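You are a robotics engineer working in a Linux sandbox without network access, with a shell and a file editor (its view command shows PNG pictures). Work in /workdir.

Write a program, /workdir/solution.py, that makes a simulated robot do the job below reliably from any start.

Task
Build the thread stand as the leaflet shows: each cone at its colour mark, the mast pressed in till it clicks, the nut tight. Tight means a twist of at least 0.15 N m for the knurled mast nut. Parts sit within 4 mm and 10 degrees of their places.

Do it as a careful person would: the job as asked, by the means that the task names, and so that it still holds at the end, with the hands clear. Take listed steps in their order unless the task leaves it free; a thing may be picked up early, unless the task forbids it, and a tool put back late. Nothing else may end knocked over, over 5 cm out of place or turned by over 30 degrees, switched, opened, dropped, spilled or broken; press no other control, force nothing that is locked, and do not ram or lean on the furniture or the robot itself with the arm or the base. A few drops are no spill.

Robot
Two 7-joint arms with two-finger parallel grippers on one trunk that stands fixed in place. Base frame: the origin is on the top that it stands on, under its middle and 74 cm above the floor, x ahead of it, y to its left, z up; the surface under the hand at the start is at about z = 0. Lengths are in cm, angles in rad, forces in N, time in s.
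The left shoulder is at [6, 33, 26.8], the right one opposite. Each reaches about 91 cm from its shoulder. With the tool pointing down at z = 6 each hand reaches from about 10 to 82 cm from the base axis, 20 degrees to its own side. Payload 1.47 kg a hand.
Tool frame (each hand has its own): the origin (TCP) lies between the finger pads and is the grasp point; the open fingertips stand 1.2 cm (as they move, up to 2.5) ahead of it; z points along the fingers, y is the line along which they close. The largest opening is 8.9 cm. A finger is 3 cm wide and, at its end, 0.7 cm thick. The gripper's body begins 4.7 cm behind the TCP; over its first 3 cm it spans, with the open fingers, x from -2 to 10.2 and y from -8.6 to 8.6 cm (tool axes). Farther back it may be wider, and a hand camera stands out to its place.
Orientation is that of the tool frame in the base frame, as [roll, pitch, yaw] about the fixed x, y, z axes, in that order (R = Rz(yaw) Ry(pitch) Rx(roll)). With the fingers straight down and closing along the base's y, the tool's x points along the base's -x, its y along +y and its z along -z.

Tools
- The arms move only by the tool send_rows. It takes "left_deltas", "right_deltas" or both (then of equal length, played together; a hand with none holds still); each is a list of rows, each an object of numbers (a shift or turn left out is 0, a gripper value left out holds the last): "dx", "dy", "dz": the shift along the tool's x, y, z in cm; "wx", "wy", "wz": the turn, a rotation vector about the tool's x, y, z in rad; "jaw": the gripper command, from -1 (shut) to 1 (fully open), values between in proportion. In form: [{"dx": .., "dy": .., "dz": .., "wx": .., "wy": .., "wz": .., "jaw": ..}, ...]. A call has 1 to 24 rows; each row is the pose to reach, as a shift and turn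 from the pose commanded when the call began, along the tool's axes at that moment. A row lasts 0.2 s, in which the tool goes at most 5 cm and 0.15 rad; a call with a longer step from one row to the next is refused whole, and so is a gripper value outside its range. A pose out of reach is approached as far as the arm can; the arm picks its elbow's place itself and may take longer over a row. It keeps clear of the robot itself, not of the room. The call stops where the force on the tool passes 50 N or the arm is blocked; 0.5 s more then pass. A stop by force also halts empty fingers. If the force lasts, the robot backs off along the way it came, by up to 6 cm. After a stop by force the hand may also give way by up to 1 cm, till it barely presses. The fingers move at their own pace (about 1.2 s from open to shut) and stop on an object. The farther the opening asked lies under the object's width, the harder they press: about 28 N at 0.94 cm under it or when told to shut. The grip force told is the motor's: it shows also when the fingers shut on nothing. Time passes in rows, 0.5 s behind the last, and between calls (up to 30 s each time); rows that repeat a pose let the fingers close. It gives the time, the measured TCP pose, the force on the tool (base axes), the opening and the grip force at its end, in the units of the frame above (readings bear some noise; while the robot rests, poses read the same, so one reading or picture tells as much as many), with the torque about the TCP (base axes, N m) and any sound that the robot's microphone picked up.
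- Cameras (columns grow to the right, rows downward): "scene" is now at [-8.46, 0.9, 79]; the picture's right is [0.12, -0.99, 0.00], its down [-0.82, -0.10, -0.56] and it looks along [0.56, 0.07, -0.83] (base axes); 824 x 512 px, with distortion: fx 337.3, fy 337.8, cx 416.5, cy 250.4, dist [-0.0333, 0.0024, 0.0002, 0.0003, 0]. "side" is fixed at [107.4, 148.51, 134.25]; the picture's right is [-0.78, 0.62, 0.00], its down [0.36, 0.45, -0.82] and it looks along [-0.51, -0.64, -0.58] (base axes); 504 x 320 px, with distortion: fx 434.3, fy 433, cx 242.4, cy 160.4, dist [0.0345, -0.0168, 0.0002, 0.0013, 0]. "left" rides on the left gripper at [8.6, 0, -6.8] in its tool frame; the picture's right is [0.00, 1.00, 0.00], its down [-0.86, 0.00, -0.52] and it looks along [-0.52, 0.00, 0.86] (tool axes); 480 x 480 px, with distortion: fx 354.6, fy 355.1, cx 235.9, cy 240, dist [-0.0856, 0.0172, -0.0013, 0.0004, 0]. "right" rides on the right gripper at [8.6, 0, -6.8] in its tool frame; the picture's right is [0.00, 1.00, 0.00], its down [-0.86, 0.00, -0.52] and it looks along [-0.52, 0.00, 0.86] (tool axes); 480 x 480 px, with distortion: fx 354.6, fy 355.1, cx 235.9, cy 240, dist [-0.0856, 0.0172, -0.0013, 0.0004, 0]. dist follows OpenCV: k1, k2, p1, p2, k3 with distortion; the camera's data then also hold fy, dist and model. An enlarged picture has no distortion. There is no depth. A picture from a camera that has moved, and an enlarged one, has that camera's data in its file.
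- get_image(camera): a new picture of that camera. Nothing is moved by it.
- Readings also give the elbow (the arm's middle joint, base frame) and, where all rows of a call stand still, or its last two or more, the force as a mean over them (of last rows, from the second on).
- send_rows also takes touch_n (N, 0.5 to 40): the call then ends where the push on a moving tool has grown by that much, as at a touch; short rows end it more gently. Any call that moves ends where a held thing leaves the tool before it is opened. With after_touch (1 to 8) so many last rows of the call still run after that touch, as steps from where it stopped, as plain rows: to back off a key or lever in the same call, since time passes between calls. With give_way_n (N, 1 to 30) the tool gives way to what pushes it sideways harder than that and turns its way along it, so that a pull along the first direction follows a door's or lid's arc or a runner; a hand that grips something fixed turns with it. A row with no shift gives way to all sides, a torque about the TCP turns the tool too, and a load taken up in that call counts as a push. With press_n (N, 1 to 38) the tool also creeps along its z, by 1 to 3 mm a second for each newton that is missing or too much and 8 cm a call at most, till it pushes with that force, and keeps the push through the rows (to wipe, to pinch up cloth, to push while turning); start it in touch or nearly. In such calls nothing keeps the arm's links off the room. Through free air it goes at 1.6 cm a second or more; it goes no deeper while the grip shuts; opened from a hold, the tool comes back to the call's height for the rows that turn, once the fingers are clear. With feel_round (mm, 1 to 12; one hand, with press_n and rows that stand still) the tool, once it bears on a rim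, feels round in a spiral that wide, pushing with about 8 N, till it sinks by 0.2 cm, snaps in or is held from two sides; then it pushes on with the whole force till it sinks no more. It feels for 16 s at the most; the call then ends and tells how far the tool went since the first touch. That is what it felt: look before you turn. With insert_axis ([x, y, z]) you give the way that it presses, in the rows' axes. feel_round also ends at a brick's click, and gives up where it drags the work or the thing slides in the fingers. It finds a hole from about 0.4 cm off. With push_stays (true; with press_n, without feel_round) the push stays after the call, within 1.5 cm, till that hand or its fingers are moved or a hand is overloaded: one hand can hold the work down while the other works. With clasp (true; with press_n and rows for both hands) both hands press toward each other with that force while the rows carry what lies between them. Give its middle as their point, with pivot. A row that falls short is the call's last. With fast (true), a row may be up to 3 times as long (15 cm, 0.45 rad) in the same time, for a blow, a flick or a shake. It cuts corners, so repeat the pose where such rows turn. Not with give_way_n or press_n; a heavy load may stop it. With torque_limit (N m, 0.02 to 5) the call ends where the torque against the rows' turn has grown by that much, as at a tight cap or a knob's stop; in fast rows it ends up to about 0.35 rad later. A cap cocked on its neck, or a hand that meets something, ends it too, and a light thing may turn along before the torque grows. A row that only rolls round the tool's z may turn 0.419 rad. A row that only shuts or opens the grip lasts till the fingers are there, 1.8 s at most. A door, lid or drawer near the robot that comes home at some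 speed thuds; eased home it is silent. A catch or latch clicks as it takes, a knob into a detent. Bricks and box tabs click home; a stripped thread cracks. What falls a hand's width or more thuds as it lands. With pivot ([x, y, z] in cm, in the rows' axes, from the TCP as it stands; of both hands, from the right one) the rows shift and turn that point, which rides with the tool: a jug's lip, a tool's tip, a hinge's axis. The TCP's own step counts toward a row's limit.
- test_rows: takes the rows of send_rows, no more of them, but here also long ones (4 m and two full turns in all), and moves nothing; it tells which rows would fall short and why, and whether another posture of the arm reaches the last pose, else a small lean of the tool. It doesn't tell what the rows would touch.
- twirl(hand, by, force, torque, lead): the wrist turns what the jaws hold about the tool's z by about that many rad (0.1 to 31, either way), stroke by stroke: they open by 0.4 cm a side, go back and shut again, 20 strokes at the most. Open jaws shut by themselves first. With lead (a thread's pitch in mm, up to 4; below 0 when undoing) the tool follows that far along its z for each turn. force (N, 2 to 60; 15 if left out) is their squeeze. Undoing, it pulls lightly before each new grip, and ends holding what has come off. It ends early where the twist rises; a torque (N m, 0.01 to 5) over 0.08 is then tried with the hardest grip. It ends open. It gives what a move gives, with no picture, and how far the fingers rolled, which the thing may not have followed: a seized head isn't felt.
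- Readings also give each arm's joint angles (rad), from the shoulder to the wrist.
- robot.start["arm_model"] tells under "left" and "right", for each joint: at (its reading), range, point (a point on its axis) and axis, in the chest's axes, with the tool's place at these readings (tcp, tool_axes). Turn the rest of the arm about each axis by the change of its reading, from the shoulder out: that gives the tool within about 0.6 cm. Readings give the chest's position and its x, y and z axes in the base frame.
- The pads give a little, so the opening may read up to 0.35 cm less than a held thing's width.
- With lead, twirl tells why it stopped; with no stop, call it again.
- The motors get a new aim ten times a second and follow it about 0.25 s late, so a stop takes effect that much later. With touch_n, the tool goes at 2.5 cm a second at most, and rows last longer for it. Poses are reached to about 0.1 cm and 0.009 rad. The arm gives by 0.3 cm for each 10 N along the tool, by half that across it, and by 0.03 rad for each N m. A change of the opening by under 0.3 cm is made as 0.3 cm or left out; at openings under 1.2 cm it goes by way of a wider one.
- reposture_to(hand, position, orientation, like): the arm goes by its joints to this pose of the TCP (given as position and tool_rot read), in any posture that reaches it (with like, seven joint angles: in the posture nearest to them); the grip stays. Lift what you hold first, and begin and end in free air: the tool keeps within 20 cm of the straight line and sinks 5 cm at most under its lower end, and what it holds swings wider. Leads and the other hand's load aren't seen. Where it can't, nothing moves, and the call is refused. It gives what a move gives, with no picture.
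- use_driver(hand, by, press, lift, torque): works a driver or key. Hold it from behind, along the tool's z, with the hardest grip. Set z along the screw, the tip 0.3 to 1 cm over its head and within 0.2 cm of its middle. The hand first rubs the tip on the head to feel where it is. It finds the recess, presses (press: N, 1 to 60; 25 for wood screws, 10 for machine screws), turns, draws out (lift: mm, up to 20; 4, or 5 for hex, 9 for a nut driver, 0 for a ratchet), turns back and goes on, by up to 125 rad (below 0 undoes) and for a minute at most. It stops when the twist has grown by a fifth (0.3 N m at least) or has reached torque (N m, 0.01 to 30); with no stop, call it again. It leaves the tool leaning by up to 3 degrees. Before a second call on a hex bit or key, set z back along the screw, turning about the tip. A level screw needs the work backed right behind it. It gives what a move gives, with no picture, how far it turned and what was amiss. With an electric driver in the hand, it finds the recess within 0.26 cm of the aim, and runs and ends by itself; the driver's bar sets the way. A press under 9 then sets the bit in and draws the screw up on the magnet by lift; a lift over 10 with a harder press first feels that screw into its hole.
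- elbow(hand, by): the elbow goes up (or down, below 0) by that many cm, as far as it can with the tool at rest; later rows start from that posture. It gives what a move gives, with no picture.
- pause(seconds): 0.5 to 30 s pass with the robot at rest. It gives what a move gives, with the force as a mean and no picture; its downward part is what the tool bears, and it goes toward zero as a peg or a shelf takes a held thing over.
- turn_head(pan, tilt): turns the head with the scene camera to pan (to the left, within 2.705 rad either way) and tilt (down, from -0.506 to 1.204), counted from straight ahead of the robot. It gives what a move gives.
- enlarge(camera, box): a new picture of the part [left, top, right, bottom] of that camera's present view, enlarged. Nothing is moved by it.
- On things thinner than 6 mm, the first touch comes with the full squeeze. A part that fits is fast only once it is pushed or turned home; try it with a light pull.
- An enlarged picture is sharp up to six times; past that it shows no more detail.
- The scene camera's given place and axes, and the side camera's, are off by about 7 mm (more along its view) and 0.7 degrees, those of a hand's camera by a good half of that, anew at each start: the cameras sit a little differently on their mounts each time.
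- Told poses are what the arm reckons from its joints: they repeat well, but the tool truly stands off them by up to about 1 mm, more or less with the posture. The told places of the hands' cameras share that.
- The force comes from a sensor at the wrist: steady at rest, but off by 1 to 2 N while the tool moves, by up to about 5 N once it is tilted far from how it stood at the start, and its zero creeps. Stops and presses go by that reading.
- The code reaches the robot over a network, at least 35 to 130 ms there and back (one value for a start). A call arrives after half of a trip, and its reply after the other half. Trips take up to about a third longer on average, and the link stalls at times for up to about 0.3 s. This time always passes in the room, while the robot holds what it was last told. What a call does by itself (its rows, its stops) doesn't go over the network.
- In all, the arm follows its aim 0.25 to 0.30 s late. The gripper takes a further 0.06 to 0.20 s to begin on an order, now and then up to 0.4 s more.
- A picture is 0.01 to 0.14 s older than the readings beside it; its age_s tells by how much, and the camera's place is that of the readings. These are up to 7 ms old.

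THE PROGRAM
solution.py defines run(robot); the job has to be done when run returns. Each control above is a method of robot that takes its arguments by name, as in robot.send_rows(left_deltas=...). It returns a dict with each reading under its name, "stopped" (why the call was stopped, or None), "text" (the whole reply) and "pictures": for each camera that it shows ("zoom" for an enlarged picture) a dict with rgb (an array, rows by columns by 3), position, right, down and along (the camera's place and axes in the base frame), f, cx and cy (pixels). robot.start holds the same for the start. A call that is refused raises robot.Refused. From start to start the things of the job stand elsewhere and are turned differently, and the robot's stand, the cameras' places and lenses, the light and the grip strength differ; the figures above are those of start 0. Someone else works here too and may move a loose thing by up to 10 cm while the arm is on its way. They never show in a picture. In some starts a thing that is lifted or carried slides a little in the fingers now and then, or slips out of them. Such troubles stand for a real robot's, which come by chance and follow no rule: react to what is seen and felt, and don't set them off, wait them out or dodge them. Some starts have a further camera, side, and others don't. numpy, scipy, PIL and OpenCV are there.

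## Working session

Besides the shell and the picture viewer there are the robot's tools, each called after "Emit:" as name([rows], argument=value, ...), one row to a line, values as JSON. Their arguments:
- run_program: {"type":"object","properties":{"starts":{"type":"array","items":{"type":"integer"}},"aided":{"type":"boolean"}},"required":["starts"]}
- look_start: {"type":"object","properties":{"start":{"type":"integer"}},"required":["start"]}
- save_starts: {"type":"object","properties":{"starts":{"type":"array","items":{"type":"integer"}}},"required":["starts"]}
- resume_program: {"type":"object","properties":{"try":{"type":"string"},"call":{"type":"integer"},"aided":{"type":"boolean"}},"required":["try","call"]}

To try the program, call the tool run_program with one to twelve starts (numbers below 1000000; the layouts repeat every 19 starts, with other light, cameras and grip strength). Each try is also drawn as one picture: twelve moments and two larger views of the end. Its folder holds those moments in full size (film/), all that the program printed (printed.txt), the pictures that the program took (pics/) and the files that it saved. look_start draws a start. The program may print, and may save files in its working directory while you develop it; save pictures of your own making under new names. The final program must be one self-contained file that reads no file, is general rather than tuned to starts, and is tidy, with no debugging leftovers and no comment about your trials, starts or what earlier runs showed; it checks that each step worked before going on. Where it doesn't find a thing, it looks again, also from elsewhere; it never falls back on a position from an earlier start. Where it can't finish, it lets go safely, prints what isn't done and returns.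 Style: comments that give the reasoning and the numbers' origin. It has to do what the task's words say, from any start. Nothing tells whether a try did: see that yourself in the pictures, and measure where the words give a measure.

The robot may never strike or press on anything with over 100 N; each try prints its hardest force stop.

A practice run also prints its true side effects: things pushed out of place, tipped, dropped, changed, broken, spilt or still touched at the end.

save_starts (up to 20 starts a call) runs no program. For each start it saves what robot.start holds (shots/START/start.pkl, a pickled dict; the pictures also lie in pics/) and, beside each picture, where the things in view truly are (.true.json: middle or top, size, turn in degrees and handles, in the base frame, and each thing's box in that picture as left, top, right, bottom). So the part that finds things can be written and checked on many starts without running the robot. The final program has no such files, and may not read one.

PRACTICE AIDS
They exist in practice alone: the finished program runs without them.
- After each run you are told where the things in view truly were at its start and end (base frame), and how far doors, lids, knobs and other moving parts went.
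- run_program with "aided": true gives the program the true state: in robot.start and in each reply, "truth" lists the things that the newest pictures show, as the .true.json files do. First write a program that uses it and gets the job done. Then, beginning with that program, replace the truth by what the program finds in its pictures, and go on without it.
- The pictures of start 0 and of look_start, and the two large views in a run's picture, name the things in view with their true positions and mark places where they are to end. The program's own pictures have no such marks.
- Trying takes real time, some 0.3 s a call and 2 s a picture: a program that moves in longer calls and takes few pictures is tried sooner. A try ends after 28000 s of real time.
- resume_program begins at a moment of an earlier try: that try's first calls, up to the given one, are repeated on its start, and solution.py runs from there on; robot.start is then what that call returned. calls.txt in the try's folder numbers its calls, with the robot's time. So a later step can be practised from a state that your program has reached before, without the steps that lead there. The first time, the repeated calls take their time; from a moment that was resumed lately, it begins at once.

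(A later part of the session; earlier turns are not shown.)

```bash
cd /workdir; cat src/c_vision.py src/f_find.py
```

```text
# ---------------------------------------------------------------------------
# Pictures: projecting the shapes, scoring a guess, and fitting it to edges.
# ---------------------------------------------------------------------------

# Ranges of log(red / green), log(blue / green) and log(green), each less the
# bare table's, which takes out a camera's colour cast and brightness. They
# hold nineteen in twenty of the values measured on the parts.
COLOURS = {
    "white": ((-0.14, -0.08), (0.17, 0.26), (-0.15, 0.6)),
    "grey": ((-0.22, -0.10), (0.21, 0.40), (-0.75, 0.1)),
    "steel": ((-0.16, -0.07), (0.15, 0.32), (-0.6, 0.7)),
    "slate": ((-0.18, -0.04), (0.15, 0.35), (-1.25, -0.5)),
    "black": ((-0.16, -0.03), (0.12, 0.32), (-2.5, -0.95)),
    "felt": ((-0.09, -0.035), (0.06, 0.16), (-0.5, 0.1)),
    "brown": ((0.08, 0.17), (-0.14, 0.0), (-0.75, -0.1)),
    "brass": ((-0.08, 0.22), (-0.9, -0.2), (-1.7, 0.6)),
    "red": ((0.40, 1.2), (0.15, 0.5), (-1.7, -0.3)),
    "yellow": ((0.03, 0.2), (-1.1, -0.26), (-0.85, 0.3)),
    "teal": ((-1.3, -0.33), (0.1, 0.32), (-1.2, 0.1)),
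    "pink": ((0.12, 0.34), (0.27, 0.52), (-0.9, 0.25)),
}
TABLE = ((24.0, 69.0), (-73.0, 73.0))       # the part of the top that lies before the leaflet


def table_grid(step):
    return np.stack(np.meshgrid(*(np.arange(*span, step) for span in TABLE), 0), -1).reshape(-1, 3)


def sample(image, pixels):
    """Bilinear values of an image at an array of (column, row) places."""
    flat = pixels.reshape(-1, 2).astype(np.float32)
    padded = np.resize(flat, (-(-len(flat) // 1024), 1024, 2))
    values = cv2.remap(image, padded, None, cv2.INTER_LINEAR, borderMode=cv2.BORDER_REPLICATE)
    return values.reshape((-1,) + image.shape[2:])[:len(flat)].reshape(pixels.shape[:-1] + image.shape[2:])


class View:
    """One picture with its camera. mount is that camera's error of place and
    turn; the array is shared, so a better calibration mends earlier views."""

    def __init__(self, picture, mount, blockers=(), balls=None):
        self.rgb = np.asarray(picture["rgb"], np.float32)
        u, _, vt = np.linalg.svd(np.array([picture["right"], picture["down"], picture["along"]], float).T)
        self.told = pose(picture["position"], u @ vt)
        self.focal = np.array([picture["f"], picture.get("fy", picture["f"])], float)
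        # cx and cy count from a pixel's corner, OpenCV from its middle.
        self.centre = np.array([picture["cx"], picture["cy"]], float) - 0.5
        self.dist = np.array(picture.get("dist", np.zeros(5)), float)
        self.mount, self.blockers, self.balls = mount, list(blockers), balls
        self.fields, self.tints, self.liked = {}, None, (None, None)

    @property
    def eye(self):
        return self.told @ twist(self.mount)

    def project(self, points, eye=None):
        p = undo(self.eye if eye is None else eye, points)
        xy = p[..., :2] / np.maximum(p[..., 2:], 1e-3)
        if self.dist.any():
            k1, k2, p1, p2, k3 = self.dist
            x, y = xy[..., 0], xy[..., 1]
            r = np.minimum(x * x + y * y, 2.5)
            gain = 1 + r * (k1 + r * (k2 + r * k3))
            xy = np.stack([x * gain + 2 * p1 * x * y + p2 * (r + 2 * x * x),
                           y * gain + 2 * p2 * x * y + p1 * (r + 2 * y * y)], -1)
        return xy * self.focal + self.centre

    def ground(self, pixels, height):
        """Where the rays through these pixels meet the level at that height."""
        K = np.array([[self.focal[0], 0, self.centre[0]], [0, self.focal[1], self.centre[1]], [0, 0, 1]])
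        xy = cv2.undistortPoints(np.array(pixels, float).reshape(-1, 1, 2), K, self.dist).reshape(-1, 2)
        eye = self.eye
        rays = np.c_[xy, np.ones(len(xy))] @ eye[:3, :3].T
        return eye[:3, 3] + rays * ((height - eye[2, 3]) / np.minimum(rays[:, 2], -1e-3))[:, None]

    def scale(self, point):
        """Pixels for each cm at this point."""
        return self.focal[0] / max(undo(self.eye, point)[2], 1.0)

    def inside(self, pixels, border=4):
        return (pixels >= border).all(-1) & (pixels < np.array(self.rgb.shape[1::-1]) - border).all(-1)

    def shows(self, points, others=()):
        """Which points lie in the picture, clear of the robot and of others."""
        eye = self.eye[:3, 3]
        seen = self.inside(self.project(points))
        for thing in (*self.blockers, *others):
            seen[seen] = ~thing.shape.hides(undo(thing.pose, points[seen]), undo(thing.pose, eye), 0.06)
        if self.balls is not None and seen.any():
            rays, to_balls = unit(points[seen] - eye), self.balls[:, :3] - eye
            along = rays @ to_balls.T
            crossed = (to_balls ** 2).sum(1) - along ** 2 < self.balls[:, 3] ** 2
            nearer = along < np.linalg.norm(points[seen] - eye, axis=1)[:, None]
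            seen[seen] = ~(crossed & nearer & (along > 0)).any(1)
        return seen

    def edges(self, thing, others=()):
        """The thing's edge points that this picture can show, in its frame."""
        edges = thing.shape.edges(undo(thing.pose, self.eye[:3, 3]))
        return edges[self.shows(apply(thing.pose, edges[:, :3]), others)]

    def outline(self, place, edges):
        """Pixels of edge points, and the unit normals of the edges there."""
        at = self.project(apply(place, edges[:, :3]))
        way = unit(self.project(apply(place, edges[:, :3] + 0.01 * edges[:, 3:])) - at)
        return at, np.c_[-way[:, 1], way[:, 0]]

    def likeness(self, colour):
        """For each pixel, from 0 to 1, how well it has that colour."""
        if self.tints is None:
            level = np.log(cv2.GaussianBlur(self.rgb, (0, 0), 1.0) + 10)
            tints = np.stack([level[..., 0] - level[..., 1], level[..., 2] - level[..., 1], level[..., 1]], -1)
            places = table_grid(1.5)
            places = places[self.shows(places)]
            top = sample(tints, self.project(places)) if len(places) > 20 else tints[::9, ::9].reshape(-1, 3)
            # Bare wood is the warmest wide area; only small parts are warmer.
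            order = np.argsort(top[:, 0] - top[:, 1])
            self.tints = tints - np.median(top[order[int(0.65 * len(top)):int(0.92 * len(top))]], 0)
        if self.liked[0] != colour:
            low, high = np.array(COLOURS[colour], np.float32).T
            off = np.maximum(np.maximum(low - self.tints, self.tints - high), 0) / np.float32([0.025, 0.035, 0.15])
            self.liked = colour, np.exp(-(off ** 2).sum(2))
        return self.liked[1]

    def field(self, spread):
        """The direction of the edges at each pixel, as a doubled angle so that
        light on dark and dark on light count alike. Its length nears 1 where
        the brightness steps by well over 5 %, whatever the light."""
        spread = 0.7 * 1.4 ** round(np.log(max(spread, 0.7) / 0.7) / np.log(1.4))
        if spread not in self.fields:
            level = cv2.GaussianBlur(np.log(self.rgb + 20), (0, 0), 0.8)
            gx, gy = (cv2.Sobel(level, -1, dx, 1 - dx, scale=0.125) for dx in (1, 0))
            parts = np.stack([(gx * gx - gy * gy).mean(2), (2 * gx * gy).mean(2), (gx * gx + gy * gy).mean(2)], -1)
            parts = cv2.GaussianBlur(parts, (0, 0), spread)
            self.fields[spread] = parts[..., :2] / (parts[..., 2:] + 0.012 ** 2 / max(spread, 1.0))
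        return self.fields[spread]

    def agreement(self, at, normals, spread):
        """For each edge point, from -1 to 1: does an edge run that way there?"""
        doubled = np.stack([normals[..., 0] ** 2 - normals[..., 1] ** 2, 2 * normals[..., 0] * normals[..., 1]], -1)
        return (sample(self.field(spread), at) * doubled).sum(-1) * self.inside(at, 1)

    def nearest_edges(self, at, normals, reach):
        """Search across each edge point for the strongest step within reach
        pixels. Gives the places found and a weight for each, 0 for none."""
        steps = np.arange(-reach - 3, reach + 3.01, 0.5)
        across = at[:, None] + steps[:, None] * normals[:, None]
        way = np.c_[normals[:, 1], -normals[:, 0]][:, None]
        profile = sum(sample(self.rgb, across + k * way) for k in (-2.0, -0.7, 0.7, 2.0)) / 4
        slope = np.linalg.norm(gaussian_filter1d(profile, 1.4, axis=1, order=1), axis=2)
        contrast = slope / (profile.mean(2) + 20)
        peak = (slope[:, 1:-1] > slope[:, :-2]) & (slope[:, 1:-1] >= slope[:, 2:]) & (abs(steps[1:-1]) <= reach)
        merit = peak * np.sqrt(contrast[:, 1:-1]) * np.exp(-(steps[1:-1] / reach) ** 2)
        rows, i = np.arange(len(at)), merit.argmax(1) + 1
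        before, top, after = slope[rows, i - 1], slope[rows, i], slope[rows, i + 1]
        offset = steps[i] + np.clip(0.25 * (before - after) / (before - 2 * top + after - 1e-9), -0.25, 0.25)
        weight = np.clip((contrast[rows, i] - 0.008) / 0.03, 0, 1) * (merit.max(1) > 0)
        return at + offset[:, None] * normals, weight


def support(thing, views, others=()):
    """How well the pictures' edges bear a guess out, from 0 for none to 1, and
    the share of its edges that the best picture shows."""
    values, share = [], 0.0
    for view in views:
        every = thing.shape.edges(undo(thing.pose, view.eye[:3, 3]))
        edges = every[view.shows(apply(thing.pose, every[:, :3]), others)]
        share = max(share, len(edges) / max(len(every), 1))
        if len(edges):
            values.append(view.agreement(*view.outline(thing.pose, edges), 0.03 * view.scale(thing.middle)))
    return (float(np.concatenate(values).mean()) if values else 0.0), share


def slide(thing, view, reach, others=(), axes=np.eye(3)[:2]):
    """The thing shifted, by up to reach along two axes, to where its edges fit
    the picture best. This takes a guess near enough for fit_edges."""
    scale = view.scale(thing.middle)
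    while True:
        edges = view.edges(thing, others)
        if len(edges) < 8:
            return thing
        step = max(reach / 14, 0.03, 0.7 / scale)
        ticks = np.arange(-reach, reach + step / 2, step)
        shifts = np.stack(np.meshgrid(ticks, ticks), -1).reshape(-1, 2) @ axes
        edges = edges[::len(edges) // 250 + 1]
        normals = view.outline(thing.pose, edges)[1]
        at = view.project(apply(thing.pose, edges[:, :3]) + shifts[:, None])
        score = view.agreement(at, normals, 0.6 * step * scale).mean(1)
        thing = thing.at(shifted(thing.pose, shifts[score.argmax()]))
        if step <= max(0.05, 1 / scale):
            return thing
        reach = 2.5 * step


def fit_edges(sightings, place, sigma, reaches, start=None):
    """Least squares over parameters x, each with its prior spread in sigma.
    sightings are (view, thing, others); place(x, k) gives the k-th sighting's
    eye and the thing's pose. Each round pairs the edge points anew with what
    the picture has within that round's reach (cm)."""
    sigma = np.asarray(sigma, float)
    free = np.flatnonzero(sigma > 0)
    x = np.zeros(len(sigma)) if start is None else start.copy()
    for reach in reaches:
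        pairs = []
        for k, (view, thing, others) in enumerate(sightings):
            eye, where = place(x, k)
            # A changed eye is put on the thing, so that the view can stay as it is.
            seen = thing.at(view.eye @ inverse(eye) @ where)
            edges = view.edges(seen, others)
            if len(edges):
                at, normals = view.outline(seen.pose, edges)
                found, weight = view.nearest_edges(at, normals, max(2.0, reach * view.scale(seen.middle)))
                pairs.append((k, view, edges[:, :3], found, normals, weight))
        if not pairs:
            break

        def misses(x):
            out = []
            for k, view, points, found, normals, _ in pairs:
                eye, where = place(x, k)
                out.append(((view.project(apply(where, points), eye) - found) * normals).sum(1))
            return np.concatenate(out)

        miss, weight = misses(x), np.concatenate([p[-1] for p in pairs])
        if (weight > 0).sum() < 6:
            break
        J = np.stack([(misses(x + 1e-4 * np.eye(len(x))[i]) - miss) / 1e-4 for i in free], 1)
        prior, step = 1 / sigma[free] ** 2, np.zeros(len(free))
        for _ in range(8):
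            left = miss + J @ step
            spread = max(0.4, 1.5 * np.median(abs(left[weight > 0])))
            # Neighbouring points err together, so about eight count as one.
            w = weight / (spread ** 2 + left ** 2) / 8
            step = np.linalg.solve(J.T @ (w[:, None] * J) + np.diag(prior), -J.T @ (w * miss) - prior * x[free])
        x[free] += step
    return x


def refine(thing, views, sigma, others=(), reaches=(0.15, 0.1, 0.06, 0.05), axes=None):
    """The thing fitted to the pictures. sigma tells how far it may shift along,
    and turn about, the axes (the base frame's, if none are given)."""
    frame = pose(thing.middle, axes)
    own = inverse(frame) @ thing.pose
    eyes = [view.eye for view in views]
    x = fit_edges([(view, thing, others) for view in views],
                  lambda x, k: (eyes[k], frame @ twist(x) @ own), sigma, reaches)
    return thing.at(frame @ twist(x) @ own)


# ---------------------------------------------------------------------------
# Finding things without knowing where they are.
# ---------------------------------------------------------------------------

BEARERS = ("board", "base", "rest")       # what a loose part may lie on
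SURE = 0.55            # edge support of a right fit is over 0.7, of a wrong one under 0.45


def lies(kind):
    """The turns in which a thing of this kind can come to rest."""
    def headings(count, whole=TAU):
        return spin(2, np.arange(count) * whole / count)

    upright, over, on_side = np.eye(3)[None], spin(0, [np.pi]), spin(0, np.pi / 2)
    if kind == "board":
        return headings(60, np.pi)
    if kind == "base":
        return headings(90)
    if kind == "mast":
        return np.concatenate([headings(72) @ on_side, headings(72) @ spin(1, np.pi / 2)])
    if kind == "guide":
        return np.concatenate([headings(48, np.pi), headings(48, np.pi) @ over, headings(96) @ on_side])
    if kind == "saucer":         # it may hang over a board's edge
        return np.concatenate([upright, over, headings(8) @ spin(0, 0.33), headings(8) @ spin(0, 2.8)])
    if kind == "pin":
        return headings(24, np.pi) @ on_side
    if kind == "nut":
        return np.concatenate([upright, over, headings(16) @ on_side, headings(8) @ spin(0, 0.8)])
    return np.concatenate([upright, over, headings(20) @ spin(0, 1.65), headings(20) @ spin(0, 1.3)])


def ground_height(places, known):
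    """The height of the table, or of what lies flat on it, at these places."""
    height = np.zeros(places.shape[:-1])
    for thing in known:
        if thing.kind in BEARERS:
            own, (size, centre) = undo(thing.pose, places), thing.shape.boxes[0]
            inside = (abs(own[..., 0]) < size[0] / 2) & (abs(own[..., 1]) < size[1] / 2)
            height = np.maximum(height, inside * (thing.pose[2, 3] + centre[2] + size[2] / 2))
    return height


def near(thing, things, gap=14.0):
    """The others that may hide part of a thing or touch it."""
    return [other for other in things if other is not thing and other.kind != "leaflet"
            and np.linalg.norm(other.middle - thing.middle) < gap + other.shape.radius + thing.shape.radius / 2]


def hiders(thing, things):
    return [other for other in near(thing, things) if other.kind not in ("board", "rest")]


def colouring(thing, views, others=()):
    """The share of a thing that has its colour in the pictures."""
    core = apply(thing.pose, thing.shape.core)
    values = [sample(view.likeness(thing.shape.colour), view.project(core[seen]))
              for view in views for seen in [view.shows(core, others)] if seen.any()]
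    return float(np.concatenate(values).mean()) if values else 0.0


def search(kind, views, known, count=1):
    """Up to count things of a kind that are not known yet. Colour tells where
    to try, each lie of the shape is laid down there, and the edges decide."""
    shape, turns, known = SHAPES[kind], lies(kind), list(known)
    step = max(0.35, shape.radius / 16)
    seeds = table_grid(step)
    seeds[:, 2] = ground_height(seeds, known) + 1.0
    solid = [thing for thing in known if thing.kind not in BEARERS]
    masks = [view.likeness(shape.colour) for view in views]

    # Places where most of the pictures that show them have the colour nearby.
    inside = np.array([view.inside(view.project(seeds)) for view in views])
    hits = np.array([sample(maximum_filter(mask, int(1.6 * view.scale(view.ground(view.centre, 0)[0])) + 1),
                            view.project(seeds)) > 0.6 for view, mask in zip(views, masks)])
    seeds = seeds[(hits & inside).sum(0) >= np.maximum(0.4 * inside.sum(0), 1)]
    if len(seeds):
        seeds = seeds[gaps(np.c_[seeds, np.zeros(len(seeds))], solid, -np.inf) > 0.2]
    shown = np.array([view.shows(seeds, solid) for view in views])
    seeds, shown = seeds[shown.any(0)], shown[:, shown.any(0)]
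    if not len(seeds):
        return []

    middles, colour = np.tile(seeds, (len(turns), 1, 1)), np.zeros((len(turns), len(seeds)))
    for i, turn in enumerate(turns):
        feet = (shape.points - shape.middle) @ turn.T
        feet = feet[feet[:, 2] < feet[:, 2].min() + 1.5]
        feet = feet[np.argsort(feet[:, 2])[::len(feet) // 40 + 1]]
        middles[i, :, 2] = (ground_height(seeds[:, None] + 0.8 * feet, known) - feet[:, 2]).max(1)
        core = middles[i, :, None] + (shape.core - shape.middle) @ turn.T
        for view, mask, seen in zip(views, masks, shown):
            if seen.any():
                colour[i, seen] += sample(mask, view.project(core[seen])).mean(1)
    colour /= shown.sum(0)
    # The base has some parts' colours, so places on it are tried last.
    turn_of = np.where(abs(seeds[:, 2] - 1 - BASE_TOP) < 0.2, 0.5, 1.0)

    found = []
    for _ in range(count + 10):
        best = (colour.max(0) * turn_of).argmax()
        if len(found) == count or colour[:, best].max() < 0.25:
            break
        close = np.linalg.norm(seeds[:, :2] - seeds[best, :2], axis=1) < 1.3 + 0.2 * shape.radius
        here = [view for view, seen in zip(views, shown) if seen[best]]
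        guesses = []
        for i in np.argsort(-colour[:, close].max(1))[:45]:
            some = np.flatnonzero(close)[np.argsort(-colour[i, close])[:25]]
            guess = Thing(kind, pose(middles[i, some[0]] - turns[i] @ shape.middle, turns[i]))
            shifts, score = middles[i, some] - guess.middle, 0.5 * colour[i, some]
            for view in here:
                edges = shape.edges(undo(guess.pose, view.eye[:3, 3]))
                edges = edges[::len(edges) // 80 + 1]
                at = view.project(apply(guess.pose, edges[:, :3]) + shifts[:, None])
                spread = 0.4 * step * view.scale(guess.middle)
                score += view.agreement(at, view.outline(guess.pose, edges)[1], spread).mean(1) / len(here)
            guesses.append((score.max(), guess.at(shifted(guess.pose, shifts[score.argmax()]))))
        fits = []
        for _, guess in sorted(guesses, key=lambda pair: -pair[0])[:4]:
            others = hiders(guess, known)
            flat = kind in BEARERS
            sigma = [1, 1, 0, 0, 0, 0.05] if flat else [0.5, 0.5, 0.3, 0.15, 0.15, 0.15]
            fit = refine(guess, here, sigma, others, step * np.array([1.2, 0.8, 0.5, 0.3]))
            edges = support(fit, here, others)[0]
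            sunk = gaps(np.c_[apply(fit.pose, shape.points), np.zeros(len(shape.points))], near(fit, known)).min()
            if edges > SURE * (0.8 if flat else 1) and (flat or -0.55 < sunk < 0.6):
                fits.append((edges + 0.3 * colouring(fit, here, others), fit))
        colour[:, close] = 0
        if fits:
            thing = max(fits, key=lambda pair: pair[0])[1]
            found.append(thing)
            known.append(thing)
            colour[:, thing.distance(np.c_[seeds[:, :2], np.full(len(seeds), thing.middle[2])]) < 0.8] = 0
    return found


def find_leaflet(view):
    """The leaflet leans back by 30 degrees before the robot, facing the work."""
    guesses = [slide(Thing("leaflet", pose((27, 0, 0.3), spin(2, np.pi / 2 + yaw) @ spin(0, -0.53))), view, 9)
               for yaw in np.arange(-0.24, 0.25, 0.02)]
    best = refine(max(guesses, key=lambda guess: support(guess, [view])[0]), [view], [1, 1, 0, 0, 0, 0.03],
                  reaches=(0.6, 0.4, 0.3))
    return best if support(best, [view])[0] > 0.4 else None


def furnishings(board, views):
    """The four pin cups or the two rests that stand on a board."""
    sets = [[Thing(kind, board.pose @ pose(turn=spin(2, half)) @ pose(place)) for place in places]
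            for kind, places in (("cup", CUP_PLACES), ("rest", REST_PLACES)) for half in (0, np.pi)]
    return max(sets, key=lambda things: np.mean([colouring(t, views) + support(t, views)[0] for t in things]))


def calibrate(views, things, mount_sigma, thing_sigma):
    """Find the error of the views' common mount from things of known shape.
    The first thing may move by thing_sigma as well; it is given back."""
    mount, sigma = views[0].mount, np.r_[mount_sigma, thing_sigma]
    frame = pose(things[0].middle)
    sightings = [(view, thing, hiders(thing, things)) for view in views for thing in things
                 if support(thing, [view])[1] > 0.5]

    def place(x, k):
        view, thing, _ = sightings[k]
        moved = frame @ twist(x[6:]) @ inverse(frame) if thing is things[0] else np.eye(4)
        return view.told @ twist(x[:6]), moved @ thing.pose

    # Each sighting is first fitted alone, as the told cameras disagree by up to 2 cm.
    pixels = {}
    for k, (view, thing, others) in enumerate(sightings):
        seen = refine(slide(thing, view, 3.0), [view], [0.5, 0.5, 0.5, 0.02, 0.02, 0.03], others, (0.5, 0.3, 0.15))
        if support(seen, [view], others)[0] > 0.45:
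            pixels[k] = view.project(apply(seen.pose, thing.shape.hull))

    def misses(x):
        off = [sightings[k][0].project(apply(where, sightings[k][1].shape.hull), eye) - at
               for k, at in pixels.items() for eye, where in [place(x, k)]]
        return np.r_[np.ravel(np.vstack(off)) / 3, x / sigma]

    if not pixels:
        raise Trouble("a camera can't be calibrated: it doesn't see the base")
    x = least_squares(misses, np.zeros(12), x_scale=sigma, loss="soft_l1").x
    x = fit_edges(sightings, place, sigma, (0.2, 0.12, 0.08, 0.08), x)
    mount[:] = x[:6]
    return things[0].at(frame @ twist(x[6:]) @ inverse(frame) @ things[0].pose)
```

```bash
cd /workdir; cat src/d_arm.py src/e_hand.py
```

```text
# ---------------------------------------------------------------------------
# The arm and the gripper as the planner sees them.
# ---------------------------------------------------------------------------

# The links of robot.start["arm_model"] with all joints at zero, where the axes
# are z, y, z, y, z, y, z: shoulder to elbow, elbow to wrist, wrist to TCP.
UPPER_ARM = np.array([5.25, 0.0, 29.3])
FOREARM = np.array([-7.75, 0.0, 34.25])
HAND = np.array([-7.6, 0.0, 24.68])
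STRETCHED = np.arctan2(UPPER_ARM[0], UPPER_ARM[2]) - np.arctan2(FOREARM[0], FOREARM[2])
FULL_OPENING = 8.88
DOWN = np.diag([-1.0, 1.0, -1.0])

# Balls (x, y, z, radius) that cover the right arm's links in the scene camera's
# pictures, by the number of joints that turn them, from the shoulder, elbow or
# wrist. The left arm is its mirror image.
LINK_BALLS = {
    2: [(0, 0, 0, 5.5), (0, 7.5, 0, 5), (0, 8, 6, 4.5), (0, 7.5, 12, 5), (0, 0, 12, 5), (0, 0, 18, 4.5)],
    3: [(1, 0, 23, 5), (5.25, 0, 29.3, 5.5)],
    4: [(0, -7, 0, 5), (-7.75, -6, 1, 5), (-7.75, 0, 3, 5), (-7.75, 0, 9, 4.7), (-7.75, 0, 15, 4.7)],
    5: [(0, 0, -14, 4.5), (0, -3, -10, 4), (0, -6.5, -6, 3.7), (0, -6.5, 0, 4)],
    6: [(0, 0, 0, 4.5), (-4, 0, 0, 4.5), (-7.6, 0, -0.5, 4.2), (-7.6, 0, 3.5, 4.2),
        (-4, 0, 3, 4), (-7.6, 0, 7.5, 4.2)],
}
# The open gripper with its camera in a few balls, for keeping it off the robot.
ROUGH_GRIPPER = np.array([(0, 0, -16, 4.9), (0, 0, -9.5, 5.6), (0, 5, -5, 3.8), (0, -5, -5, 3.8), (0, 3.3, 0, 3.3),
                          (0, -3.3, 0, 3.3), (9.3, 0, -8.2, 2.3), (6, 0, -10.5, 2)])


def carried(tools, balls):
    """Balls given in the tool frame, at one tool pose or at an array of them."""
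    places = balls[:, :3] @ np.swapaxes(tools[..., :3, :3], -1, -2) + tools[..., None, :3, 3]
    return np.concatenate([places, np.broadcast_to(balls[:, 3:], places.shape[:-1] + (1,))], -1)


def gaps(balls, things, floor=0.0):
    """For each ball, its gap to the table and the things; exact up to 4 cm."""
    gap = balls[..., 2] - balls[..., 3] - floor
    flat = balls.reshape(-1, 4)
    low, high = (flat[:, :3] - flat[:, 3:]).min(0), (flat[:, :3] + flat[:, 3:]).max(0)
    for thing in things:
        hull = apply(thing.pose, thing.shape.hull)
        lower, upper = hull.min(0) - 4, hull.max(0) + 4
        if (lower < high).all() and (upper > low).all():
            near = ((balls[..., :3] + balls[..., 3:] > lower) & (balls[..., :3] - balls[..., 3:] < upper)).all(-1)
            gap[near] = np.minimum(gap[near], thing.distance(balls[near][:, :3]) - balls[near][:, 3])
    return gap


def gaps_between(a, b):
    """For each of the balls a, its gap to the nearest of the balls b."""
    spans = np.linalg.norm(a[..., :, None, :3] - b[..., None, :, :3], axis=-1)
    return (spans - a[..., :, None, 3] - b[..., None, :, 3]).min(-1)


def finger_reach(opening):
    """How far the fingertips stand ahead of the TCP. Each finger swings on a
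    5.5 cm link, which gives the stated 1.2 cm when open and 2.5 cm at most."""
    sideways = 3.55 - (FULL_OPENING - opening) / 2
    return np.sqrt(5.5 ** 2 - sideways ** 2) - 3.0


def gripper_balls(opening):
    """Balls (x, y, z, radius) in the tool frame that fill the gripper, as
    measured in pictures of one hand from the other."""
    half, tip = opening / 2, finger_reach(opening)
    side = [(x, half + 0.35, tip - back, 0.36)
            for x in np.linspace(-1.25, 1.25, 6) for back in np.linspace(0.35, 3.85, 8)]
    side += [(x, half + 0.9, tip - back, 0.5)
             for x in (-0.35, 0.35) for back in np.linspace(1.3, 3.7, 4)]
    side += [(x, half + 1.1, tip - 4.6, 0.8) for x in (-0.8, 0, 0.8)]
    for share in np.linspace(0.2, 1, 5):
        side.append((0, half + 1.2 + 2.4 * share, tip - 4.4 - 3.2 * share, 0.95))
        side += [(x, (half + 1.1) * (1 - share) + 2 * share, (tip - 4.6) * (1 - share) - 7.5 * share, 0.8)
                 for x in (-0.8, 0.8)]
    side += [(x, y, -5.6, 1.0) for x in (-1.3, 0, 1.3) for y in (0.5, 1.7, 2.9, 4.1)]
    side += [(0, y, z, r) for z, r in ((-7.5, 2.7), (-10, 3.2), (-12.5, 3.6)) for y in (0.9, 5.3 - r)]
    middle = [(0, 0, -16, 4.9), (9.3, 0, -8.2, 2.1), (7.2, 0, -9.7, 1.0), (5.3, 0, -11, 1.0)]
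    side = np.array(side)
    return np.vstack([side, side * [1, -1, 1, 1], middle])


class ArmModel:
    """Kinematics of one arm. Joint angles are as the robot reads them."""

    def __init__(self, start, name):
        model = start["arm_model"][name]
        self.shoulder = np.add(model["point"][0], start["chest position"])
        self.limits = np.array(model["range"])
        # The left arm counts its joints about z the other way round.
        self.signs = np.where(np.arange(7) % 2, 1.0, np.sign(model["axis"][0][2]))

    def strain(self, joints):
        """How ill a posture suits fine work: joints near their ends, the arm
        nearly straight, the wrist straight or folded, the elbow swung out."""
        q = np.atleast_2d(joints)
        spare = np.minimum(q - self.limits[:, 0], self.limits[:, 1] - q)
        cost = 25 * (np.maximum(0.45 - spare, 0) ** 2).sum(1) + 8 * np.maximum(1.05 - q[:, 3], 0) ** 2
        cost += 8 * np.maximum(0.45 - abs(q[:, 5]), 0) ** 2 + 3 * np.maximum(abs(q[:, 5] - 0.7) - 1.5, 0) ** 2
        cost += 0.15 * q[:, 2] ** 2 + 0.05 * q[:, 4] ** 2 + 0.3 * np.maximum(abs(q[:, 0]) - 1.3, 0) ** 2
        return np.where((spare.min(1) > 0.1) & (q[:, 3] > STRETCHED + 0.2), cost, np.inf)

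    def links(self, joints):
        """For rows of joint angles: the tool poses and the links' balls."""
        q = np.atleast_2d(joints) * self.signs
        turn, origin, balls = np.eye(3), np.tile(self.shoulder, (len(q), 1)), []
        for i in range(7):
            if i == 3:
                origin = origin + turn @ UPPER_ARM
            elif i == 4:
                origin = origin + turn @ FOREARM
            elif i == 6:
                origin = origin + turn @ HAND
            turn = turn @ spin(1 if i % 2 else 2, q[:, i])
            for x, y, z, radius in LINK_BALLS.get(i + 1, ()):
                balls.append(np.c_[origin + turn @ np.array([x, y * self.signs[0], z]), np.full(len(q), radius)])
        tools = np.tile(np.eye(4), (len(q), 1, 1))
        tools[:, :3, :3], tools[:, :3, 3] = turn @ spin(2, np.pi), origin
        return tools, np.stack(balls, 1)

    def postures(self, tool):
        """All postures that reach a tool pose, one family for each angle of the
        last joint. That angle fixes the wrist, its distance from the shoulder
        fixes the elbow's bend, and the elbow has to swing round to where the
        fifth axis is square to the sixth."""
        q7 = np.linspace(*self.limits[6], 141)
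        R6 = tool[:3, :3] @ spin(2, np.pi - q7)
        wrist = tool[:3, 3] - R6 @ HAND - self.shoulder
        a, b = np.linalg.norm(UPPER_ARM), np.linalg.norm(FOREARM)
        bend = ((wrist ** 2).sum(1) - a * a - b * b) / (2 * a * b)
        q4 = STRETCHED + np.arccos(np.clip(bend, -1, 1))
        span = UPPER_ARM + spin(1, q4) @ FOREARM
        slope = np.arctan2(span[:, 0], span[:, 2])
        along, sixth = unit(wrist), R6[:, :, 1]
        shared = (along * sixth).sum(1)
        across = sixth - shared[:, None] * along
        swing = -shared / np.tan(q4 - slope) / (np.linalg.norm(across, axis=1) + 1e-9)
        ok = np.tile((abs(bend) < 1) & (abs(swing) < 1), 2)
        swing = np.clip(swing, -1, 1)[:, None]
        across = unit(across)
        aside = np.sqrt(1 - swing ** 2) * np.cross(along, across)
        out = np.vstack([swing * across + aside, swing * across - aside])[ok]
        along, slope, q4, q7, R6 = (np.concatenate([v, v])[ok] for v in (along, slope, q4, q7, R6))
        R3 = np.stack([out, np.cross(along, out), along], -1) @ spin(1, -slope)
        rest = (R3 @ spin(1, q4)).transpose(0, 2, 1) @ R6
        q5, q6 = np.arctan2(-rest[:, 0, 1], rest[:, 1, 1]), np.arctan2(-rest[:, 2, 0], rest[:, 2, 2])
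        q6 = np.where(q6 < -np.pi / 2 - 0.5, q6 + TAU, q6)
        found = [np.c_[np.arctan2(s * R3[:, 1, 2], s * R3[:, 0, 2]), s * np.arccos(np.clip(R3[:, 2, 2], -1, 1)),
                       np.arctan2(s * R3[:, 2, 1], -s * R3[:, 2, 0]), q4, q5, q6, q7] for s in (1, -1)]
        q = np.vstack(found) * self.signs
        return q[((q > self.limits[:, 0]) & (q < self.limits[:, 1])).all(1)]


# ---------------------------------------------------------------------------
# Moving an arm and taking pictures.
# ---------------------------------------------------------------------------

FREE_AIR = 2.0         # gap kept in moves by the joints, whose path is known only roughly
# The robot's own fixed parts: the two shoulders' pillars and the head's pole.
FIXTURES = [Thing("pillar", pose((6, y, 0)), Shape(tubes=[Tube(0, 27, 6.5, 6.5, 0)])) for y in (33, -33)] \
    + [Thing("pole", pose((-4, 0, 0)), Shape(tubes=[Tube(0, 90, 8, 8, 0)]))]


class Trouble(Exception):
    """A step went otherwise than planned; the text tells how."""


class Hand:
    def __init__(self, rig, name):
        self.rig, self.name = rig, name
        self.model = ArmModel(rig.last, name)
        self.mount = np.zeros(6)
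        self.camera = inverse(self.tool) @ View(rig.last["pictures"][name], self.mount).told
        self.held = None                 # what the fingers hold, posed in the tool frame

    @property
    def other(self):
        return next(hand for hand in self.rig.hands if hand is not self)

    def reading(self, what):
        return np.array(self.rig.last[f"{self.name}_{what}"], float)

    @property
    def tool(self):
        return pose(self.reading("position"), Rotation.from_euler("xyz", self.reading("tool_rot")).as_matrix())

    @property
    def joints(self):
        return self.reading("joint angles")

    @property
    def opening(self):
        return float(self.reading("gripper_width"))

    @property
    def load(self):
        """What the fingers hold, posed in the base frame."""
        return self.held.at(self.tool @ self.held.pose)

    def rough_balls(self):
        return np.vstack([self.model.links(self.joints)[1][0], carried(self.tool, ROUGH_GRIPPER)])

    def end_balls(self):
        balls = gripper_balls(self.opening)
        if self.held is None:
            return balls
        points = apply(self.held.pose, self.held.shape.points)
        return np.vstack([balls, np.c_[points, np.full(len(points), 0.1)]])

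    def clearance(self, joints, end_balls=None, other_arm=True):
        """For rows of joint angles, the gaps of the links' balls to the room
        and to the robot itself and, with end_balls, those of gripper and load."""
        tools, links = self.model.links(joints)
        things = self.rig.obstacles()
        body = np.concatenate([links, carried(tools, ROUGH_GRIPPER)], 1)
        # The balls run from the shoulder (0 to 5) over the forearm (to 14) and
        # the wrist (from 17) to the gripper (the last eight).
        found = [gaps(links, things), gaps(body[:, 6:], FIXTURES, -np.inf),
                 gaps_between(body[:, 17:], body[:, :6]), gaps_between(body[:, -7:], body[:, 6:15])]
        if other_arm:
            found.append(gaps_between(body, self.other.rough_balls()) - 2)
        if end_balls is not None:
            ends = carried(tools, end_balls)
            found += [gaps(ends, things + FIXTURES), gaps_between(ends[:, ::3], body[:, :13])]
        return np.concatenate(found, 1)

    def limit_shoulder(self):
        """The shoulder's housing bulges toward the leaflet and may not get past
        its corner, so the first joint's range is made to end there."""
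        swing = np.zeros((80, 7))
        swing[:, 0] = np.linspace(self.joints[0], self.model.limits[0, 0], 80)
        blocked = gaps(self.model.links(swing)[1][:, :3], self.rig.obstacles()).min(1) < FREE_AIR
        if blocked.any():
            self.model.limits[0, 0] = swing[blocked.argmax(), 0] - 0.1

    def posture(self, tools):
        """The easiest way to hold the tool at these poses one after the other
        without a change of posture: its cost, and the joints for each pose."""
        families = []
        for tool in tools:
            found = self.model.postures(tool)
            found = found[self.model.strain(found) < 8]
            if not len(found):
                return np.inf, None
            families.append(found)
        chains, cost = [families[0]], self.model.strain(families[0])
        for family in families[1:]:
            apart = np.linalg.norm(chains[0][:, None] - family, axis=2)
            chains.append(family[apart.argmin(1)])
            cost = np.maximum(cost, self.model.strain(chains[-1])) + 4 * np.maximum(apart.min(1) - 0.6, 0) ** 2
        cost = cost + 0.05 * np.linalg.norm(chains[-1] - self.joints, axis=1)
        order = np.argsort(cost)
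        for some in (order[:1], order[1::4]):
            if len(some):
                picked = np.stack([chain[some] for chain in chains], 1)
                gap = self.clearance(picked.reshape(-1, 7), other_arm=False).reshape(len(some), -1).min(1)
                total = np.where(gap > FREE_AIR + 0.2, cost[some] + 0.3 * np.maximum(4 - gap, 0) ** 2, np.inf)
                if total.min() <= cost[some].min() + 0.1:
                    break
        return total.min(), picked[total.argmin()]

    def route(self, goal):
        """Postures that lead to the goal through free air. Where the straight
        way in the joints is blocked, the shortest chain over raised and
        scattered postures is sought, testing only the links that it needs."""
        start, ends = self.joints, self.end_balls()
        # What is close at either end may stay nearly as close on the way.
        need = np.minimum(FREE_AIR, self.clearance([start, goal], ends).min(0) - 0.2)

        def passable(a, b):
            steps = int(abs(b - a).sum() / 0.03) + 3
            return (self.clearance(np.linspace(a, b, steps), ends) >= need).all()

        if passable(start, goal):
            return [goal]
        nodes = [start, goal]
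        for q in (start, goal, (start + goal) / 2):
            for rise in (5, 11, 20):
                found = self.model.postures(shifted(self.model.links(q)[0][0], rise * UP))
                if len(found):
                    nodes.append(found[np.linalg.norm(found - q, axis=1).argmin()])
        dice = np.random.default_rng(0)
        for spread in (0.3, 0.6, 1.0):
            scattered = start + dice.random((150, 1)) * (goal - start) + dice.normal(0, spread, (150, 7))
            scattered = scattered[self.model.strain(scattered) < 8]
            nodes += list(scattered[self.clearance(scattered, ends).min(1) > FREE_AIR][:25])
            lengths = np.linalg.norm(np.array(nodes)[:, None] - nodes, axis=2) + 0.2
            tested = set()
            for _ in range(150):
                before = dijkstra(lengths, indices=0, return_predecessors=True)[1]
                if before[1] < 0:
                    break
                chain = [1]
                while chain[0] != 0:
                    chain.insert(0, before[chain[0]])
                for a, b in zip(chain, chain[1:]):
                    if (a, b) not in tested and not passable(nodes[a], nodes[b]):
                        lengths[a, b] = lengths[b, a] = 0
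                        break
                    tested.add((a, b))
                else:
                    return [nodes[i] for i in chain[1:]]
        raise Trouble(f"the {self.name} arm has no free way")

    def travel(self, goal):
        """Go through free air to a posture. The robot keeps the tool within
        20 cm of the straight line and 5 cm under its lower end, so each leg is
        cut till it stays well inside that and is followed as it was planned."""
        legs = self.route(goal)
        while legs:
            places = self.model.links(np.linspace(self.joints, legs[0], 15))[0][:, :3, 3]
            stray = np.linalg.norm(places - np.linspace(places[0], places[-1], 15), axis=1).max()
            if stray > 12 or places[:, 2].min() < places[[0, -1], 2].min() - 3:
                legs.insert(0, (self.joints + legs[0]) / 2)
                continue
            q = legs.pop(0)
            tool = self.model.links(q)[0][0]
            try:
                reply = self.rig.call("reposture_to", hand=self.name, position=tool[:3, 3].tolist(), like=q.tolist(),
                                      orientation=Rotation.from_matrix(tool[:3, :3]).as_euler("xyz").tolist())
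            except self.rig.robot.Refused as refusal:
                raise Trouble(f"the {self.name} arm's move was refused: {refusal}") from None
            if reply["stopped"]:
                raise Trouble(f"the {self.name} arm was stopped on its way: {reply['stopped']}")

    def send(self, steps, opening=None, **options):
        """One call of send_rows; steps are shifts and turns in the tool frame."""
        rows = [dict(zip(("dx", "dy", "dz", "wx", "wy", "wz"), map(float, step))) for step in steps]
        if opening is not None:
            rows[0]["jaw"] = float(np.clip(2 * opening / FULL_OPENING - 1, -1, 1))
        return self.rig.call("send_rows", **{f"{self.name}_deltas": rows}, **options)

    def move(self, goal, pace=2.5, **options):
        """Go straight to a tool pose, by pace cm a row. Gives why the move was
        stopped, or None."""
        while True:
            way = untwist(inverse(self.tool) @ goal)
            count = int(max(np.linalg.norm(way[:3]) / pace, np.linalg.norm(way[3:]) / 0.1)) + 1
            stopped = self.send([way * (i + 1) / count for i in range(min(count, 24))], **options)["stopped"]
            if stopped or count <= 24:
                return stopped

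    def set_opening(self, opening):
        self.send([np.zeros(6)], opening)

    def look(self, points=None):
        """A picture of this hand's camera, enlarged round the points if given."""
        return self.rig.look(self.name, self.mount, points)

    def view_from(self, target, distance, earlier=()):
        """Bring the camera to where it sees the target from that distance: an
        easy posture, with a line of sight and a roll unlike the earlier views'."""
        options = []
        for heading, lean in itertools.product(np.arange(12) * TAU / 12, (0.0, 0.3, 0.55, 0.85)):
            turn = spin(2, heading) @ spin(1, -lean) @ DOWN @ spin(2, np.pi / 2)
            tool = pose(target - distance * turn[:, 2], turn) @ inverse(self.camera)
            if gaps(carried(tool, self.end_balls()), self.rig.obstacles()).min() < FREE_AIR + 0.5:
                continue
            cost, chain = self.posture([tool])
            for view in earlier:
                cost += 3 * np.exp(-(angle_between(turn[:, 2], view.eye[:3, 2]) / 0.45) ** 2)
                cost += 2 * np.exp(-(angle_between(turn[:, 0], view.eye[:3, 0]) / 0.9) ** 2)
            if np.isfinite(cost) and self.clearance(chain).min() > FREE_AIR:
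                options.append((cost + 2 * (lean - 0.4) ** 2, chain[0]))
        for _, joints in sorted(options, key=lambda option: option[0])[:4]:
            try:
                return self.travel(joints)
            except Trouble as trouble:
                print(trouble)
        raise Trouble(f"the {self.name} camera can't be brought to look there")

    def park(self):
        """Out to its own side, clear of the other arm and the scene camera's view."""
        place = np.array([26, 60 * np.sign(self.model.shoulder[1]), 36])
        if np.linalg.norm(self.tool[:3, 3] - place) > 1:
            plans = [self.posture([pose(place, spin(2, a) @ DOWN)]) for a in np.arange(8) * TAU / 8]
            self.travel(min(plans, key=lambda plan: plan[0])[1][0])


class Rig:
    """The robot, its newest readings, and the things known to be around it."""

    def __init__(self, robot):
        self.robot, self.last = robot, robot.start
        self.hands = [Hand(self, name) for name in ("left", "right")]
        self.scene_mount = np.zeros(6)
        self.things = []
        self.at_rest = True

    def obstacles(self):
        return list(self.things)

    def call(self, name, **arguments):
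        reply = getattr(self.robot, name)(**arguments)
        if "time_s" in reply:
            self.last, self.at_rest = reply, name == "pause"
        return reply

    def view(self, camera, picture, mount):
        """A picture with whatever of the robot may hide things in it."""
        balls = []
        for hand in self.hands:
            if hand.name == camera:
                fingers = gripper_balls(hand.opening)
                balls.append(carried(hand.tool, fingers[fingers[:, 2] > -5] + [0, 0, 0, 0.12]))
            else:
                balls.append(hand.rough_balls())
        return View(picture, mount, [t for t in self.things if t.kind == "leaflet"], np.vstack(balls))

    def look(self, camera, mount, points=None):
        if not self.at_rest:
            # The arm still creeps by half a millimetre just after a move.
            self.call("pause", seconds=0.6)
        if points is not None:
            whole = self.unenlarged(camera, mount)
            pixels, size = whole.project(points), np.array(whole.rgb.shape[1::-1])
            low, high = np.clip(pixels.min(0), 0, size), np.clip(pixels.max(0), 0, size)
            # Enlarging shows more detail up to six times, and keeps the picture's shape.
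            half = size * max(((high - low) / size).max(), 1 / 6) / 2
            if half[0] < 0.45 * size[0]:
                middle = np.clip((low + high) / 2, half, size - half)
                box = np.r_[middle - half, middle + half].round().astype(int).tolist()
                return self.view(camera, self.call("enlarge", camera=camera, box=box)["pictures"]["zoom"], mount)
        return self.view(camera, self.call("get_image", camera=camera)["pictures"][camera], mount)

    def unenlarged(self, camera, mount):
        """The camera as it stands now, for aiming an enlargement."""
        view = View(self.robot.start["pictures"][camera], mount)
        for hand in self.hands:
            if hand.name == camera:
                view.told = hand.tool @ hand.camera
        return view
```

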